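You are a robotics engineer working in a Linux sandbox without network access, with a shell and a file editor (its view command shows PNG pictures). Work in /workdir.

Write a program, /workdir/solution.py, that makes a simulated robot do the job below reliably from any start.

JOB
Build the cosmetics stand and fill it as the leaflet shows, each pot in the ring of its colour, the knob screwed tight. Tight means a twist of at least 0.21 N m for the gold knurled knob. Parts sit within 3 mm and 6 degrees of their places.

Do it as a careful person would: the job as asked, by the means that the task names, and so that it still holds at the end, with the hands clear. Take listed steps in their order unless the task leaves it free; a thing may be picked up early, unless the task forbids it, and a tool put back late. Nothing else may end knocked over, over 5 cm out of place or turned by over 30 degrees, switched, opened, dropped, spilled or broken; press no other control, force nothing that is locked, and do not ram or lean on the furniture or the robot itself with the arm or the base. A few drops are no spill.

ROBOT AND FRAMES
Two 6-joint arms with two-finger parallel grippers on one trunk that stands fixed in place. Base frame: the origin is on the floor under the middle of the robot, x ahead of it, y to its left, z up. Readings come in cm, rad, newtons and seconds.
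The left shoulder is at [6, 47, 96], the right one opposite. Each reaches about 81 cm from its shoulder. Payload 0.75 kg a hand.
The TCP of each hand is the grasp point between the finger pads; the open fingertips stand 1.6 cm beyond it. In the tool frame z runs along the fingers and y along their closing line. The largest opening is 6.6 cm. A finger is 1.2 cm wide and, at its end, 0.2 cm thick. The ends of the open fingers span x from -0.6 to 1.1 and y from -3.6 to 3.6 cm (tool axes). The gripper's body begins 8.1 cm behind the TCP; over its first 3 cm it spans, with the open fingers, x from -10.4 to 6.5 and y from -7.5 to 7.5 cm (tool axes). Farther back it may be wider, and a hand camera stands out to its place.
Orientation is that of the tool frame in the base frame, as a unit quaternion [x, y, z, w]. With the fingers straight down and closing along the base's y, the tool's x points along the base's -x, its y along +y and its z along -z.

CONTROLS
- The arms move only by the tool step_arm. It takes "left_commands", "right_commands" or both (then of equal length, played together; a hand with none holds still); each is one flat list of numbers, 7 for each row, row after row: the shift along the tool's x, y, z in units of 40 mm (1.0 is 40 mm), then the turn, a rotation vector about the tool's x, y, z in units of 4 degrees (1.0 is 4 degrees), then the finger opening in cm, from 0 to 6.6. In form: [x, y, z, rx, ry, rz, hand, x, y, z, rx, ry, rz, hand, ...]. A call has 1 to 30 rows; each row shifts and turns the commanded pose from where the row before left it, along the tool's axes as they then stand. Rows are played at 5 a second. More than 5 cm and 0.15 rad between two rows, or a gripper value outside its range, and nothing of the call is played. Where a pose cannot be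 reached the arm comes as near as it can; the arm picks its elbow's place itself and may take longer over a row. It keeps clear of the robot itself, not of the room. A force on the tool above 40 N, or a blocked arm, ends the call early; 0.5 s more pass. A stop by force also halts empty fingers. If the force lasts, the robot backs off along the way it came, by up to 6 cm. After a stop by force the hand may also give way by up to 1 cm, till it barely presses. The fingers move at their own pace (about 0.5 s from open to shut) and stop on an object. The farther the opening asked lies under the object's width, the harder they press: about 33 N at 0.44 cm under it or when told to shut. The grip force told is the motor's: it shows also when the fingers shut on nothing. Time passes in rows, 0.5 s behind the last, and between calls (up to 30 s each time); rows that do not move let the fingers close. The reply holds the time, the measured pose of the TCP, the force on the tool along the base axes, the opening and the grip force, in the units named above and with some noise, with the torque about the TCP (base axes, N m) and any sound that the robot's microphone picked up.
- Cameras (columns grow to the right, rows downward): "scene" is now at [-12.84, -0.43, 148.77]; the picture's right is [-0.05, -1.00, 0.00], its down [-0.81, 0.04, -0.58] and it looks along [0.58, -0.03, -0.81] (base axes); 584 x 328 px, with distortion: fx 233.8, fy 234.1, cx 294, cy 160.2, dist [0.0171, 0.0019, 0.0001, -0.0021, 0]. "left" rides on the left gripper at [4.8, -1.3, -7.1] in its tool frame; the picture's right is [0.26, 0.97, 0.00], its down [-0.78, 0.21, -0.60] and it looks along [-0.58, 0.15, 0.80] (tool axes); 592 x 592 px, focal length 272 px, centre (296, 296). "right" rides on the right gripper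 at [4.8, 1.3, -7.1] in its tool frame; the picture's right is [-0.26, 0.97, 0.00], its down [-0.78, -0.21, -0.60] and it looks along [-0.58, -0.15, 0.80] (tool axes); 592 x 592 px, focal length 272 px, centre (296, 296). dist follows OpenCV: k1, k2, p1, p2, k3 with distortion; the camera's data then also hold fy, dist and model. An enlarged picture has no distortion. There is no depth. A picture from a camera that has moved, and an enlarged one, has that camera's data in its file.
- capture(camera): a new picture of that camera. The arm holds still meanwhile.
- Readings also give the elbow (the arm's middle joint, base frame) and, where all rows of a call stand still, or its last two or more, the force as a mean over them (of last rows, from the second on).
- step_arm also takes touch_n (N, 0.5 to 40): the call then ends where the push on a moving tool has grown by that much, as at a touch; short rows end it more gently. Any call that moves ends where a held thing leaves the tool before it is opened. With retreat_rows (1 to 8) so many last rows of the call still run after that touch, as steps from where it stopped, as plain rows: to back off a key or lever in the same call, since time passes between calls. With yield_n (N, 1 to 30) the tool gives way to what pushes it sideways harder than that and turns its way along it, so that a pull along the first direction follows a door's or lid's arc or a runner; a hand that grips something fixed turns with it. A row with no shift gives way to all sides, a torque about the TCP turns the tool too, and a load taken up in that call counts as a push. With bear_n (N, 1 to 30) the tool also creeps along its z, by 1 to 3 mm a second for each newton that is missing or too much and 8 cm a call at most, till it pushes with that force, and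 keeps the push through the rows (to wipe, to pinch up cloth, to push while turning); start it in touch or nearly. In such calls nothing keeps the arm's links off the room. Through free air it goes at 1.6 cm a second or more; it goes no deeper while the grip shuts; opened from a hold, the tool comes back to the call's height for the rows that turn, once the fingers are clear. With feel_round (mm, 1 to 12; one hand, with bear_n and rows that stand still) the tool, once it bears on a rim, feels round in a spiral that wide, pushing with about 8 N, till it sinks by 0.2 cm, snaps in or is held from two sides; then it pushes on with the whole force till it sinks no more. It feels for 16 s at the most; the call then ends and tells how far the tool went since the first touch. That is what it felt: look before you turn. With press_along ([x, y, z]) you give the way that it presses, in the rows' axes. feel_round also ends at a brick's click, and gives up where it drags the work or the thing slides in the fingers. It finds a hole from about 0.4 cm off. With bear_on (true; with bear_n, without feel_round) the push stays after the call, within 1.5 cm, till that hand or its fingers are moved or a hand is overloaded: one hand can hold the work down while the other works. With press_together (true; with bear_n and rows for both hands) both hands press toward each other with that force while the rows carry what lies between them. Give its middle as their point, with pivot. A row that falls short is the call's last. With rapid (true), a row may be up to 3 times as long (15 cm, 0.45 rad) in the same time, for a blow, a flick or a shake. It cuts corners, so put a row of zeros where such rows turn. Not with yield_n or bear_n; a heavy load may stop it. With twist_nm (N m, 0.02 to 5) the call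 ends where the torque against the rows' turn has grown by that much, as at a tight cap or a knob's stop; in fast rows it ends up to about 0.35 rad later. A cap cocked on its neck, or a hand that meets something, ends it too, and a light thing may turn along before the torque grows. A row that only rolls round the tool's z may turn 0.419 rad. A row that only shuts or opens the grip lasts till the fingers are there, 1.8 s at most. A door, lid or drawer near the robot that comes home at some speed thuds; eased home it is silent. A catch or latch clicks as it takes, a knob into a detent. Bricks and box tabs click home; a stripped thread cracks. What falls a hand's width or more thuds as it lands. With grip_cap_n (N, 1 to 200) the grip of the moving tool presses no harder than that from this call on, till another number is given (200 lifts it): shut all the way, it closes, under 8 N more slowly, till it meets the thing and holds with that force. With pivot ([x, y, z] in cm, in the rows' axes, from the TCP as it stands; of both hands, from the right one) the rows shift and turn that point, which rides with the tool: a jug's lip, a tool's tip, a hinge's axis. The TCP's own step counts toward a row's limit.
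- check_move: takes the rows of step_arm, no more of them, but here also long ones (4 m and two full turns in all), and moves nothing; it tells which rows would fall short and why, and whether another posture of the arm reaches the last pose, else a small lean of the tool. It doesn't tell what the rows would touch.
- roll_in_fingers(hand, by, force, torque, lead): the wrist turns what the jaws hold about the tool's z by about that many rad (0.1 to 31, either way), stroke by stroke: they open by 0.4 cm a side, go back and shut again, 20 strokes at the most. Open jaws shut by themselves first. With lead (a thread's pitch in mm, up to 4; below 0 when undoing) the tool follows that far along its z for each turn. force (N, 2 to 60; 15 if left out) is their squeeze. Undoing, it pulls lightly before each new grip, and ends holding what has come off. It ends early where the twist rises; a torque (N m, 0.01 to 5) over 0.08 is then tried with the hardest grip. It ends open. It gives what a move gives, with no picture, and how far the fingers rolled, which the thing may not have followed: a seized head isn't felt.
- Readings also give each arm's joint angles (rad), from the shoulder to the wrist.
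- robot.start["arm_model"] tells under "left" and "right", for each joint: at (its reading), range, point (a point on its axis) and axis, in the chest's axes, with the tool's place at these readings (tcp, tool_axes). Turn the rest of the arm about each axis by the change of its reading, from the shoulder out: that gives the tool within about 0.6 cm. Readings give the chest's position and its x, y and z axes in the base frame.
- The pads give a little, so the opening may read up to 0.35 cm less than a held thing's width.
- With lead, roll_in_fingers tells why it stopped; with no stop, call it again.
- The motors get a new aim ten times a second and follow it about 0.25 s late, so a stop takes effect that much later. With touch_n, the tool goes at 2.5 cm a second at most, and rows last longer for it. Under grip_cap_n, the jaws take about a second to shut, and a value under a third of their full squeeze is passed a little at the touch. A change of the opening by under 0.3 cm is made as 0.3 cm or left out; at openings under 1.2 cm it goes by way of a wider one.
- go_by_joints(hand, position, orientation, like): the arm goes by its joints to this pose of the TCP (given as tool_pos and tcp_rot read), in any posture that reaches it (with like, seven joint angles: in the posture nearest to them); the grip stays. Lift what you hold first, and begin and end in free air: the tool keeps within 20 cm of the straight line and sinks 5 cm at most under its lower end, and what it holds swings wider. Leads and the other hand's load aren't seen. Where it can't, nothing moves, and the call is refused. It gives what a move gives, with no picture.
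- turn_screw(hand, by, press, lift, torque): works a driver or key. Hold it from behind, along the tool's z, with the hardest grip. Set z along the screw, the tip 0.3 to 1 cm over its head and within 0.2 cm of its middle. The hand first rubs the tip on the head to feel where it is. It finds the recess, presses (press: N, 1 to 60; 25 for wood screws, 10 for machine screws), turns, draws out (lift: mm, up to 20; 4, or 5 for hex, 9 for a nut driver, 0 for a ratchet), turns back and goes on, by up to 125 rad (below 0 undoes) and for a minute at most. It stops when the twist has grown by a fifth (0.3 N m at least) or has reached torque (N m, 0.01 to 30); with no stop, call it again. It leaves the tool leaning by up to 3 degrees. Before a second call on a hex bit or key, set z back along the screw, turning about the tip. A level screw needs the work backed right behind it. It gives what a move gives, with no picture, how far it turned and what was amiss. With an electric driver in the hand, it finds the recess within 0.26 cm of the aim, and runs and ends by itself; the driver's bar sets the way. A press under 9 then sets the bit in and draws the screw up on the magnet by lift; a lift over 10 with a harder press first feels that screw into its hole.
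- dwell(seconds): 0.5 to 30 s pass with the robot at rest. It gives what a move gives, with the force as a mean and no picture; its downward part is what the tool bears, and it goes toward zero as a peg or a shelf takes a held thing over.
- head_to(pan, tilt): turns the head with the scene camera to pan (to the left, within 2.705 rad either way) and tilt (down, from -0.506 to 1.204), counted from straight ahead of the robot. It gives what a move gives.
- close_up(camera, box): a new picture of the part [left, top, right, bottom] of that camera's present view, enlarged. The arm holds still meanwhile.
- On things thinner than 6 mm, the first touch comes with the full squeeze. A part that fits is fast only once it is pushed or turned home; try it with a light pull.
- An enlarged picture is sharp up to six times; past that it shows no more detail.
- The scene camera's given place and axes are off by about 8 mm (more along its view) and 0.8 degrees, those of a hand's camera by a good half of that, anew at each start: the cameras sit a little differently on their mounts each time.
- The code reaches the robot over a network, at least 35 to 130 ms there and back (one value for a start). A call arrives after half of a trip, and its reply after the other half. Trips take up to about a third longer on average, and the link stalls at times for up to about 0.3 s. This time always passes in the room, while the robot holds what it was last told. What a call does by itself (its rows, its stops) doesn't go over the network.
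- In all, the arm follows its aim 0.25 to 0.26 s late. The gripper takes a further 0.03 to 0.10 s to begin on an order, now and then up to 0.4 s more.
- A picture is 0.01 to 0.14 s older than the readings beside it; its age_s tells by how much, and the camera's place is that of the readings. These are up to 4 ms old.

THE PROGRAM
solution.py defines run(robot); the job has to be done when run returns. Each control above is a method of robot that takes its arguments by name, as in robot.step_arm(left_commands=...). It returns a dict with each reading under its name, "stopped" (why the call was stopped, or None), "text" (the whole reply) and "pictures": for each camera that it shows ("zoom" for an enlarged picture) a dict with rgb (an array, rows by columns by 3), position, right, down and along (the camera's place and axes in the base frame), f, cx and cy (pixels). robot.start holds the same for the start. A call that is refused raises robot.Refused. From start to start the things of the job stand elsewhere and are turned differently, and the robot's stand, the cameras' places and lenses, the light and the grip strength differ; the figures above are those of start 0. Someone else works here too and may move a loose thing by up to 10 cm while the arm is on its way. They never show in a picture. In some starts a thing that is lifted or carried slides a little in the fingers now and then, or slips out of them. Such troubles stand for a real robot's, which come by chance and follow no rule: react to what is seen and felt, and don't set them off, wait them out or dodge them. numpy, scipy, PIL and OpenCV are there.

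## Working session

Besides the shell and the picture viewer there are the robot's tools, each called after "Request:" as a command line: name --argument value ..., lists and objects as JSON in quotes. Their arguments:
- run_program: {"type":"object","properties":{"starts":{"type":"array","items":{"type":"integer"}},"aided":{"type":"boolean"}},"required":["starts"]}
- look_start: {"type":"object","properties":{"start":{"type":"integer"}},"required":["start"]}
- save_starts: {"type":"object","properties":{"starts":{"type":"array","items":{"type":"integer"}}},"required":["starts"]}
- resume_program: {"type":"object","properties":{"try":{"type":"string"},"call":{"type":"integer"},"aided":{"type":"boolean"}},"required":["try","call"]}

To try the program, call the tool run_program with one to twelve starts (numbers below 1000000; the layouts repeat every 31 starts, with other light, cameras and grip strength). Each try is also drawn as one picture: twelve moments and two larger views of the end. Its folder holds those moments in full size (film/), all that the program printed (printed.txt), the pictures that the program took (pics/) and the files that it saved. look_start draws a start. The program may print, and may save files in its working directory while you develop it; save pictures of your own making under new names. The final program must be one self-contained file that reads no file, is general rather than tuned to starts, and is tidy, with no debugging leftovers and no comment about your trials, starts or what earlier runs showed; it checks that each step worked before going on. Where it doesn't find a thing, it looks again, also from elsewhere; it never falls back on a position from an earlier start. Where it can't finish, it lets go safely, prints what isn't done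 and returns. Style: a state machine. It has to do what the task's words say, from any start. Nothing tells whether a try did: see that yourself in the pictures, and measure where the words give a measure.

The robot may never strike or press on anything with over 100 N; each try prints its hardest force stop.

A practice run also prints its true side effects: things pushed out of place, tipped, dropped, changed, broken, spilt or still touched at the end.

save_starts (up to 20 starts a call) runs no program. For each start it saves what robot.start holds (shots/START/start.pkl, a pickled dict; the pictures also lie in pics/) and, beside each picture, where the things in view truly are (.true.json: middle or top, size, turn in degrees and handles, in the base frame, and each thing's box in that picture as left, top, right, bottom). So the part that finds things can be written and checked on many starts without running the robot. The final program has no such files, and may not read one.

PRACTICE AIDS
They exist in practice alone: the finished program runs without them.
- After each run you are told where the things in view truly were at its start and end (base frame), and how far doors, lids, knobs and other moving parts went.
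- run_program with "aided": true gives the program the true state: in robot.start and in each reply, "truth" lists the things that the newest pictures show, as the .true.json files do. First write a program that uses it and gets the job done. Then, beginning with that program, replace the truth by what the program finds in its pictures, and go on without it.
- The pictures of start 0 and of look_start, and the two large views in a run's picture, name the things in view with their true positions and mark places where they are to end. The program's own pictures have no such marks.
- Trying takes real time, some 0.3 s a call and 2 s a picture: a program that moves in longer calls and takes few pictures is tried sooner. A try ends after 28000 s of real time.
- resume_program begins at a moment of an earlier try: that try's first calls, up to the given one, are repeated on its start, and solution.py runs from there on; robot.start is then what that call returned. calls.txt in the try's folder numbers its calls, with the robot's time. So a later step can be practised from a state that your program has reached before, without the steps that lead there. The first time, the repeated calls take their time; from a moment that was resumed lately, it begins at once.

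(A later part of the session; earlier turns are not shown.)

```bash
cd /workdir; ls; wc -l src/*.py; ls runs | tail -20
```

```text
build.sh
dev
mont.py
pics
rp.sh
runs
shots
solution.py
src
start0
v
   118 src/a_geom.py
   130 src/b_shape.py
   284 src/c_parts.py
   244 src/d_vision.py
   306 src/e_arm.py
   327 src/f_world.py
    58 src/g_cal.py
   356 src/h_plan.py
   607 src/i_job.py
  2430 total
021_start0
022_start0
023_start0
024_start0
025_start0
026_start0
027_start0
028_start0
029_start0
030_start0
031_start0
032_start0
033_start0
034_start0
035_start0
036_start0
037_start1
037_start2
037_start3
037_start4
```

```bash
cd /workdir; cat src/a_geom.py src/b_shape.py src/c_parts.py
```

```text
from collections import Counter
from contextlib import suppress
from copy import copy
from dataclasses import dataclass, field
from enum import Enum, auto
from functools import cache, cached_property
from itertools import chain, permutations, product

import cv2
import numpy as np
from scipy.optimize import least_squares
from scipy.spatial.transform import Rotation

# ------------------------------------------------------------------ frames
# Lengths are in cm, angles in rad; a pose is a 4 x 4 matrix.

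UP = np.array([0.0, 0.0, 1.0])
DEG = np.pi / 180


def pose(rot=None, pos=None):
    m = np.eye(4)
    if rot is not None:
        m[:3, :3] = rot
    if pos is not None:
        m[:3, 3] = pos
    return m


def shift(x=0.0, y=0.0, z=0.0):
    return pose(pos=(x, y, z))


def inverse(m):
    return pose(m[:3, :3].T, -m[:3, :3].T @ m[:3, 3])


def apply(m, points):
    return np.asarray(points, float) @ m[:3, :3].T + m[:3, 3]


def rot_y(a):
    c, s = np.cos(a), np.sin(a)
    return np.array([[c, 0, s], [0, 1, 0], [-s, 0, c]])


def rot_z(a):
    c, s = np.cos(a), np.sin(a)
    return np.array([[c, -s, 0], [s, c, 0], [0, 0, 1]])


def spin(a):
    return pose(rot_z(a))


def rot_of(vector):
    return cv2.Rodrigues(np.asarray(vector, float))[0]


def vector_of(rot):
    return Rotation.from_matrix(rot).as_rotvec()


def norm(v):
    return float(np.linalg.norm(v))


def unit(v):
    return np.asarray(v, float) / (norm(v) + 1e-12)


def wrap(a, period=2 * np.pi):
    return (a + period / 2) % period - period / 2


def bearing(v):
    return float(np.arctan2(v[1], v[0]))


def yaw_of(m):
    return float(np.arctan2(m[1, 0] - m[0, 1], m[0, 0] + m[1, 1]))


def lean_of(m):
    return float(np.arccos(np.clip(m[2, 2], -1, 1)))


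def upright(m, height):
    """A pose with its lean taken out, at a height."""
    return pose(rot_z(yaw_of(m)), (*m[:2, 3], height))


def turn_onto(a, b):
    """The least rotation that takes direction a to direction b."""
    axis = np.cross(a, b)
    return rot_of(unit(axis) * np.arctan2(norm(axis), np.dot(a, b)))


def nudged(m, step, about):
    """Pose m shifted by step[:3] and turned by step[3:] about a point, all in the outer frame."""
    rot = rot_of(step[3:])
    return pose(rot, about + step[:3] - rot @ about) @ m


def step_between(a, b, about):
    """The step for which nudged(a, step, about) is b."""
    d = b @ inverse(a)
    return np.r_[apply(d, about) - about, vector_of(d[:3, :3])]


def blend(a, b, share):
    return nudged(a, step_between(a, b, a[:3, 3]) * share, a[:3, 3])


def apart(a, b):
    """The distance and the angle between two poses."""
    step = step_between(a, b, a[:3, 3])
    return norm(step[:3]), norm(step[3:])


# ------------------------------------------------------------------ shapes

class Shape:
    """A rigid thing: solids (tubes, boxes, balls) that take up room, and edges that show in pictures."""

    PITCH = 0.06
    SKIN = 0.02

    def __init__(self, balls=()):
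        self.tubes, self.boxes, self.balls = np.zeros((0, 6)), np.zeros((0, 2, 3)), np.reshape(balls, (-1, 4))
        self.marks, self.walls, self.paints = np.zeros((0, 6)), [], []

    def line(self, a, b):
        a, b = np.array(a, float), np.array(b, float)
        n = int(norm(b - a) / self.PITCH + 1.37)
        t = (np.arange(n)[:, None] + 0.5) / n
        self.marks = np.r_[self.marks, np.c_[a + (b - a) * t, np.tile(unit(b - a), (n, 1))]]

    def loop(self, corners):
        for a, b in zip(corners, np.roll(corners, 1, axis=0)):
            self.line(a, b)

    def square(self, half, z):
        self.loop([(half, half, z), (-half, half, z), (-half, -half, z), (half, -half, z)])

    def circle(self, r, z, at=(0, 0)):
        n = int(2 * np.pi * r / self.PITCH + 1.37)
        a = np.arange(n) * 2 * np.pi / n
        c, s = np.cos(a), np.sin(a)
        self.marks = np.r_[self.marks, np.c_[at[0] + r * c, at[1] + r * s, np.full(n, z), -s, c, np.zeros(n)]]

    def tube(self, inner, outer, low, high, at=(0, 0), outline=True):
        self.tubes = np.r_[self.tubes, [(*at, inner, outer, low, high)]]
        if outline:
            self.walls.append((*at, outer, low, high))

    def box(self, a, b, quarter=0, edges="top side bottom"):
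        ends = np.array([a, b]) @ rot_z(quarter * np.pi / 2).T
        lo, hi = ends.min(0), ends.max(0)
        self.boxes = np.r_[self.boxes, [(lo, hi)]]
        ring = np.array([(lo[0], lo[1], 0), (hi[0], lo[1], 0), (hi[0], hi[1], 0), (lo[0], hi[1], 0)])
        bottom, top = ring + lo[2] * UP, ring + hi[2] * UP
        if "top" in edges:
            self.loop(top)
        if "bottom" in edges:
            self.loop(bottom)
        if "side" in edges:
            for p, q in zip(bottom, top):
                self.line(p, q)

    def paint(self, colour, start, end):
        """Notes the colour of a round surface that runs from one (radius, height) to another."""
        share, a = (np.arange(60) + 0.5) / 60, np.arange(60) * 2.39996
        r, z = (np.array(start) + share[:, None] * np.subtract(end, start)).T
        self.paints.append((colour, np.c_[r * np.cos(a), r * np.sin(a), z]))

    @cached_property
    def bounds(self):
        """The lowest and the highest corner of a box round all solids."""
        x, y, _, r, low, high = self.tubes.T
        ends = np.r_[np.c_[x - r, y - r, low], np.c_[x + r, y + r, high], self.boxes.reshape(-1, 3),
                     self.balls[:, :3] - self.balls[:, 3:], self.balls[:, :3] + self.balls[:, 3:]]
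        return np.array([ends.min(0), ends.max(0)])

    def distance(self, points, within=np.inf):
        """Each point's distance from the solids; beyond `within` it may be told too small."""
        out = box_distance(points, self.bounds[None])[:, 0]
        near = out < within
        if near.any():
            p = points[near]
            x, y, inner, outer, low, high = self.tubes.T
            r = np.hypot(p[:, :1] - x, p[:, 1:2] - y)
            side = np.maximum(np.where(inner > 0, inner - r, -np.inf), r - outer)
            end = np.maximum(low - p[:, 2:], p[:, 2:] - high)
            tubes = np.hypot(side.clip(0), end.clip(0)) + np.maximum(side, end).clip(max=0)
            balls = np.linalg.norm(p[:, None] - self.balls[:, :3], axis=2) - self.balls[:, 3]
            out[near] = np.c_[tubes, box_distance(p, self.boxes), balls].min(1)
        return out

    def edges(self, eye):
        """Points and tangents of all edges, with the outlines of round walls as seen from eye."""
        out = [self.marks]
        for x, y, r, low, high in self.walls:
            n = int((high - low) / self.PITCH + 1.37)
            z = low + (high - low) * (np.arange(n) + 0.5) / n
            to_eye = eye[:2] - (x, y)
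            half = np.arccos(min(r / (norm(to_eye) + 1e-9), 1.0))
            for a in bearing(to_eye) + np.array([half, -half]):
                rows = np.tile([x + r * np.cos(a), y + r * np.sin(a), 0, 0, 0, 1.0], (n, 1))
                rows[:, 2] = z
                out.append(rows)
        return np.concatenate(out)

    def hides(self, points, eye, skin=SKIN):
        """Which points this shape hides from eye; a skin below 0 makes its solids larger."""
        ray = eye - points
        ray[np.abs(ray) < 1e-9] = 1e-9
        hidden = crosses(points, ray, self.bounds[None], min(skin, 0))
        if not hidden.any():
            return hidden
        p, ray = points[hidden], ray[hidden]
        x, y, inner, outer, low, high = self.tubes.T
        ta, tb = (low + skin - p[:, 2:]) / ray[:, 2:], (high - skin - p[:, 2:]) / ray[:, 2:]
        px, py, a = p[:, :1] - x, p[:, 1:2] - y, ray[:, :1] ** 2 + ray[:, 1:2] ** 2
        mid = -(px * ray[:, :1] + py * ray[:, 1:2]) / a
        miss = px ** 2 + py ** 2 - mid ** 2 * a
        wide = np.sqrt(np.maximum((outer - skin) ** 2 - miss, 0) / a)
        bore = np.sqrt(np.maximum(np.where(inner > 0, inner + skin, 0) ** 2 - miss, 0) / a)
        enter = np.maximum(np.minimum(ta, tb), mid - wide).clip(0)
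        leave = np.minimum(np.maximum(ta, tb), mid + wide).clip(max=1)
        by_tubes = ((enter < leave) & ((enter < mid - bore) | (leave > mid + bore))).any(1)
        to_balls = self.balls[:, :3] - p[:, None]
        along = ((to_balls * ray[:, None]).sum(2) / (ray ** 2).sum(1, keepdims=True)).clip(0, 1)
        by_balls = (np.linalg.norm(to_balls - along[..., None] * ray[:, None], axis=2) < self.balls[:, 3] - skin).any(1)
        hidden[hidden] = by_tubes | by_balls | crosses(p, ray, self.boxes, skin)
        return hidden


def box_distance(points, boxes):
    out = np.maximum(boxes[:, 0] - points[:, None], points[:, None] - boxes[:, 1])
    return np.linalg.norm(out.clip(0), axis=2) + out.max(2, initial=-np.inf).clip(max=0)


def crosses(points, rays, boxes, skin):
    """Which of the stretches from points along rays pass through any of the boxes."""
    ta = (boxes[:, 0] + skin - points[:, None]) / rays[:, None]
    tb = (boxes[:, 1] - skin - points[:, None]) / rays[:, None]
    return (np.minimum(ta, tb).max(2, initial=0) < np.maximum(ta, tb).min(2, initial=1)).any(1)


# ------------------------------------------------------------------ the parts
# A part's frame stands at the middle of its base, with z up its axis.

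TABLE, MAT = 74.0, 75.0
MAT_HALF = np.array([15.45, 38.95])
RACKS = np.array([(8.6, y, 0) for y in (-15.0, -19.0, -23.0, -27.0)])
RAILS = np.array([-2.2, 16.0, 0.7])
RING_CIRCLE, SOCKET_CIRCLE = 5.7, 5.0
PLATE, SQUARE_TOP, POST_TOP = 0.99, 10.19, 20.58
DIVIDER_MIDDLE = 5.24
FINGERTIP = 1.6


def diagonal(k, radius):
    return rot_z((k + 0.5) * np.pi / 2)[:2, 0] * radius


def add_pan(s, inner, outer, plate, rim, under=0.0, bore=0.0):
    s.tube(bore, outer - under, 0, plate, outline=False)
    s.tube(inner, outer, under, rim)
    for r, z in ((outer, rim), (inner, rim), (inner, max(plate, 0.5)), (outer, under)):
        s.circle(r, z)


def add_ring(s, inner, outer, low, high, at=(0, 0), chamfer=0.1):
    s.tube(inner, outer, low, high - chamfer, at)
    s.tube(inner + chamfer, outer, low, high, at, outline=False)
    for r, z in ((outer, high), (outer, low), (inner, low), (inner + chamfer, high), (inner, high - chamfer)):
        s.circle(r, z, at)


def add_square_hub(s, low, high):
    s.box((-1.3, -1.3, low), (1.3, 1.3, high))
    s.square(0.655, high)


def ring_points(k):
    """Points on top of one of the foot's coloured rings."""
    a = np.linspace(0, 2 * np.pi, 40)
    return np.c_[diagonal(k, RING_CIRCLE) + 2.27 * np.c_[np.cos(a), np.sin(a)], np.full(40, 1.59)]


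def pan_shape():
    """What of the foot looks the same however it is turned."""
    s = Shape()
    add_pan(s, 9.2, 9.5, PLATE, 2.08, 0.28)
    return s


def foot_shape():
    s = pan_shape()
    for k in range(4):
        add_ring(s, 2.064, 2.4, PLATE, 1.59, diagonal(k, RING_CIRCLE))
        for side in (1, -1):
            s.box((8.32, side * 0.255, PLATE), (9.12, side * 0.54, 1.96), k, "top side")
    s.box((-0.478, -0.478, PLATE), (0.478, 0.478, SQUARE_TOP))
    s.tube(0, 0.426, SQUARE_TOP, 18.59)
    s.tube(0, 0.398, 18.59, POST_TOP - 0.13)
    s.tube(0, 0.3, 18.59, POST_TOP, outline=False)
    for r, z in ((0.426, 18.59), (0.398, POST_TOP - 0.13), (0.3, POST_TOP)):
        s.circle(r, z)
    s.paint("white", (2.0, PLATE), (9.0, PLATE))
    return s


def column_shape():
    s = Shape()
    add_square_hub(s, 0, 7.0)
    for k in range(4):
        for side in (1, -1):
            s.box((1.3, side * 0.244, 0), (1.99, side * 0.549, 7.0), k)
    s.paint("white", (0.85, 7.0), (1.2, 7.0))
    return s


def pot_shape(colour):
    s = Shape()
    s.tube(0, 2.0, 0, 4.08)
    s.tube(0, 1.85, 0, 4.2, outline=False)
    for r, z in ((2.0, 0.05), (2.0, 1.0), (2.0, 2.32), (2.0, 2.87), (1.85, 4.2)):
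        s.circle(r, z)
    s.paint(colour, (0.5, 4.2), (1.8, 4.2))
    s.paint(colour, (2.0, 2.5), (2.0, 4.0))
    return s


def divider_shape():
    s = Shape()
    s.box((-3.8, -0.2, 0), (3.8, 0.2, 6.0))
    s.paints.append(("pale", np.array(list(product(np.linspace(-3.3, 3.3, 7), (-0.2, 0.2), (3.5, 4.5, 5.5, 6.0))))))
    return s


def tray_shape():
    s = Shape()
    add_pan(s, 6.93, 7.2, 0.5, 1.0, 0.2, 0.6)
    for k in range(4):
        add_ring(s, 1.04, 1.345, 0.5, 2.1, diagonal(k, SOCKET_CIRCLE))
    add_square_hub(s, 0.5, 2.6)
    s.paint("white", (2.0, 0.5), (6.8, 0.5))
    return s


def lipstick_shape():
    s = Shape()
    s.tube(0, 1.0, 0, 7.1)
    s.tube(0, 0.89, 0, 7.2, outline=False)
    for r, z in ((1.0, 0), (1.0, 2.6), (0.89, 7.2)):
        s.circle(r, z)
    s.paint("gold", (1.0, 0.2), (1.0, 2.4))
    s.paint("red", (1.0, 2.8), (1.0, 7.1))
    return s


def spacer_shape():
    s = Shape()
    add_ring(s, 0.47, 1.1, 0, 6.6)
    s.paint("gold", (1.1, 0.1), (1.1, 6.5))
    return s


def washer_shape():
    s = Shape()
    add_ring(s, 0.44, 1.2, 0, 0.4, chamfer=0.07)
    s.paint("white", (0.65, 0.4), (1.05, 0.4))
    return s


def dish_shape():
    s = Shape()
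    add_pan(s, 5.045, 5.305, 0.39, 1.39, 0.48, 0.47)
    add_ring(s, 0.47, 1.3, 0.39, 1.59)
    s.paint("pink", (1.7, 0.6), (4.85, 0.6))
    return s


def knob_shape():
    s = Shape()
    s.tube(0, 1.0, 0, 1.0)
    s.tube(0, 1.5, 1.0, 2.2)
    s.tube(0, 1.1, 2.2, 2.6, outline=False)
    for r, z in ((1.0, 0), (1.5, 1.0), (1.5, 2.2), (1.1, 2.6)):
        s.circle(r, z)
    s.paint("gold", (1.5, 1.05), (1.5, 2.15))
    s.paint("gold", (1.45, 2.25), (0.9, 2.6))
    return s


def mat_shape():
    s = Shape()
    s.box((*-MAT_HALF, TABLE - MAT), (*MAT_HALF, 0), edges="top")
    return s


def racks_shape():
    """The dividers' racks, in the mat's frame."""
    s = Shape()
    for middle, y, _ in RACKS:
        for x in (middle - 2.65, middle + 2.65):
            for side in (1, -1):
                s.box((x - 0.55, y + side * 0.25, 0), (x + 0.55, y + side * 0.55, 1.5), edges="")
    return s


def rails_shape():
    """The rails that bear the washer, in its frame."""
    s = Shape()
    for side in (1, -1):
        s.box((side * 0.55, -1.9, -RAILS[2]), (side * 0.85, 1.9, 0), edges="")
    return s


def block(a, b):
    s = Shape()
    s.box(a, b, edges="")
    return s


def room_shapes():
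    """The table, the walls of its alcove and the room that the leaflet takes, in the mat's frame."""
    return [block((-22.5, -62, -9), (49, 62, TABLE - MAT)), block((-22.5, -75, -9), (60, -61.5, 150)),
            block((-60, 61.5, -9), (60, 75, 150)), block((21, -36, -1), (49, 24, 30))]


def platform_shape():
    """The robot's own platform, in the base frame."""
    return block((-30, -60, 70), (17.5, 60, 83))


@dataclass(eq=False)
class Grip:
    """A way to hold a part: the tool's pose in the part's frame, and the part's width there."""
    tool: np.ndarray
    width: float
    cost: float


def grips(width, height, bite, tilts, x=0.0, about=0.0, cost=0.0):
    """Grips that cross the part's axis at a height, a bite behind the fingertips; the first tilt is the best."""
    return [Grip(shift(x, 0, height) @ spin(about * DEG) @ pose(rot_y(np.pi - t * DEG)) @ shift(z=bite - FINGERTIP),
                 width, cost + 0.3 * k) for k, t in enumerate(tilts)]


@dataclass(eq=False)
class Kind:
    name: str
    shape: Shape
    folds: int            # turns about its axis that leave it the same; 0 for a round part
    colour: str
    patch: tuple          # the height and the radius of what has that colour
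    level: float          # the height of its seat on the stand
    mouths: list          # for each guide on its way down to the seat: where on its x axis it enters, and how high
    grips: list
    can_lie: bool = False
    drop: float = 0.0     # how far over its seat it is let go
    squeeze: float = 200  # the hardest grip, in N, that it is given
    play: tuple = (0.07, 0.07, 0.4)   # how near the hand has to bring it over a guide

    @property
    def radius(self):
        return float(self.shape.bounds[1, 0])

    @property
    def half_width(self):
        return float(self.shape.bounds[1, 1])

    @property
    def height(self):
        return float(self.shape.bounds[1, 2])

    @property
    def middle(self):
        return UP * min(self.height / 2, self.patch[0])

    @property
    def turns(self):
        return TURNS[::len(TURNS) // (self.folds or len(TURNS))]

    @property
    def depth(self):
        """How far it goes down from the first guide to its seat."""
        return self.mouths[0][1] - self.level

    @cached_property
    def outline(self):
        """Some points all over it."""
        return self.shape.marks[::max(len(self.shape.marks) // 110, 1), :3]

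    def turned_like(self, place, other):
        """A pose that is the same as place to this part, turned about its axis to be nearest to another."""
        turn = yaw_of(inverse(place) @ other)
        return place @ spin(turn - wrap(turn, 2 * np.pi / self.folds) if self.folds else turn)


TURNS = np.array([spin(a * DEG) for a in range(0, 360, 15)])
LYING = (55, 62, 75, 90, -90, 110, -110, 125, -125)
ROUND_POST, SQUARE_POST = (0, POST_TOP), (0, SQUARE_TOP)
FOOT = Kind("foot", foot_shape(), 4, "white", (1.0, 8.0), 0, [],
            grips(0.8, 19.2, 1.3, (30, 15, 45, 0, 58)) + grips(0.8, 20.2, 0.5, (15, 0, 30, 45), cost=2))
PUSHES = [grip for about in (0, 25, -25, 50, -50)
          for grip in grips(0.0, 0.95, 0.0, (40, 50, 30, 60), x=-10.6, about=about, cost=abs(about) / 50)]
COLUMN = Kind("column", column_shape(), 4, "white", (7.0, 1.6), PLATE, [ROUND_POST, SQUARE_POST],
              grips(3.98, 5.5, 1.6, (57, 65, 73)) + grips(3.68, 5.5, 1.9, (57, 65, 73), about=45, cost=1.5)
              + grips(3.98, 5.5, 1.2, (30, 45) + LYING, cost=3), True)
POTS = [Kind(f"{colour} pot", pot_shape(colour), 0, colour, (3.8, 1.9), PLATE, [(0, 1.59)],
             grips(4.0, 3.2, 1.2, (30, 20, 42, 10, 52)) + grips(4.0, 2.7, 0.8, LYING, cost=2), True, squeeze=3.5)
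        for colour in ("blue", "purple", "green", "yellow")]
DIVIDER = Kind("divider", divider_shape(), 2, "pink", (6.0, 1.0), PLATE, [(-3.5, 7.99), (3.5, 2.08)],
               grips(0.4, 4.9, 1.4, (40, 50, 32, 60), x=-1.8), play=(0.07, 0.025, 0.4))
TRAY = Kind("tray", tray_shape(), 4, "white", (0.5, 6.0), 7.99, [ROUND_POST, SQUARE_POST],
            grips(2.6, 1.95, 0.9, (35, 42, 28, 50)))
LIPSTICK = Kind("lipstick", lipstick_shape(), 0, "red", (4.9, 1.6), 8.49, [(0, 10.09)],
                grips(2.0, 5.8, 1.3, (35, 25, 45, 12, 55, 65)) + grips(2.0, 5.2, 0.45, LYING, cost=2), True, squeeze=12)
SPACER = Kind("spacer", spacer_shape(), 0, "gold", (3.3, 1.8), 10.59, [ROUND_POST],
              grips(2.2, 5.5, 1.3, (35, 45, 25, 55, 65, 75)) + grips(2.2, 5.0, 0.5, LYING, cost=2), True)
DISH = Kind("dish", dish_shape(), 0, "pink", (0.6, 4.8), 17.19, [ROUND_POST],
            grips(2.6, 1.4, 0.45, (28, 20, 36, 45, 52)))
WASHER = Kind("washer", washer_shape(), 0, "white", (0.4, 1.1), 18.79, [ROUND_POST],
              grips(2.4, 0.2, 0.3, (20, 10, 30, 40)), drop=0.7)
KNOB = Kind("knob", knob_shape(), 0, "gold", (1.8, 1.4), 19.19, [ROUND_POST],
            grips(3.0, 1.6, 0.9, (0,)) + grips(3.0, 1.6, 0.7, (30, 42, 52), cost=1), drop=0.8)
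LEAFLET = [[COLUMN], POTS, [DIVIDER] * 4, [TRAY], [LIPSTICK] * 4, [SPACER], [DISH], [WASHER], [KNOB]]
```

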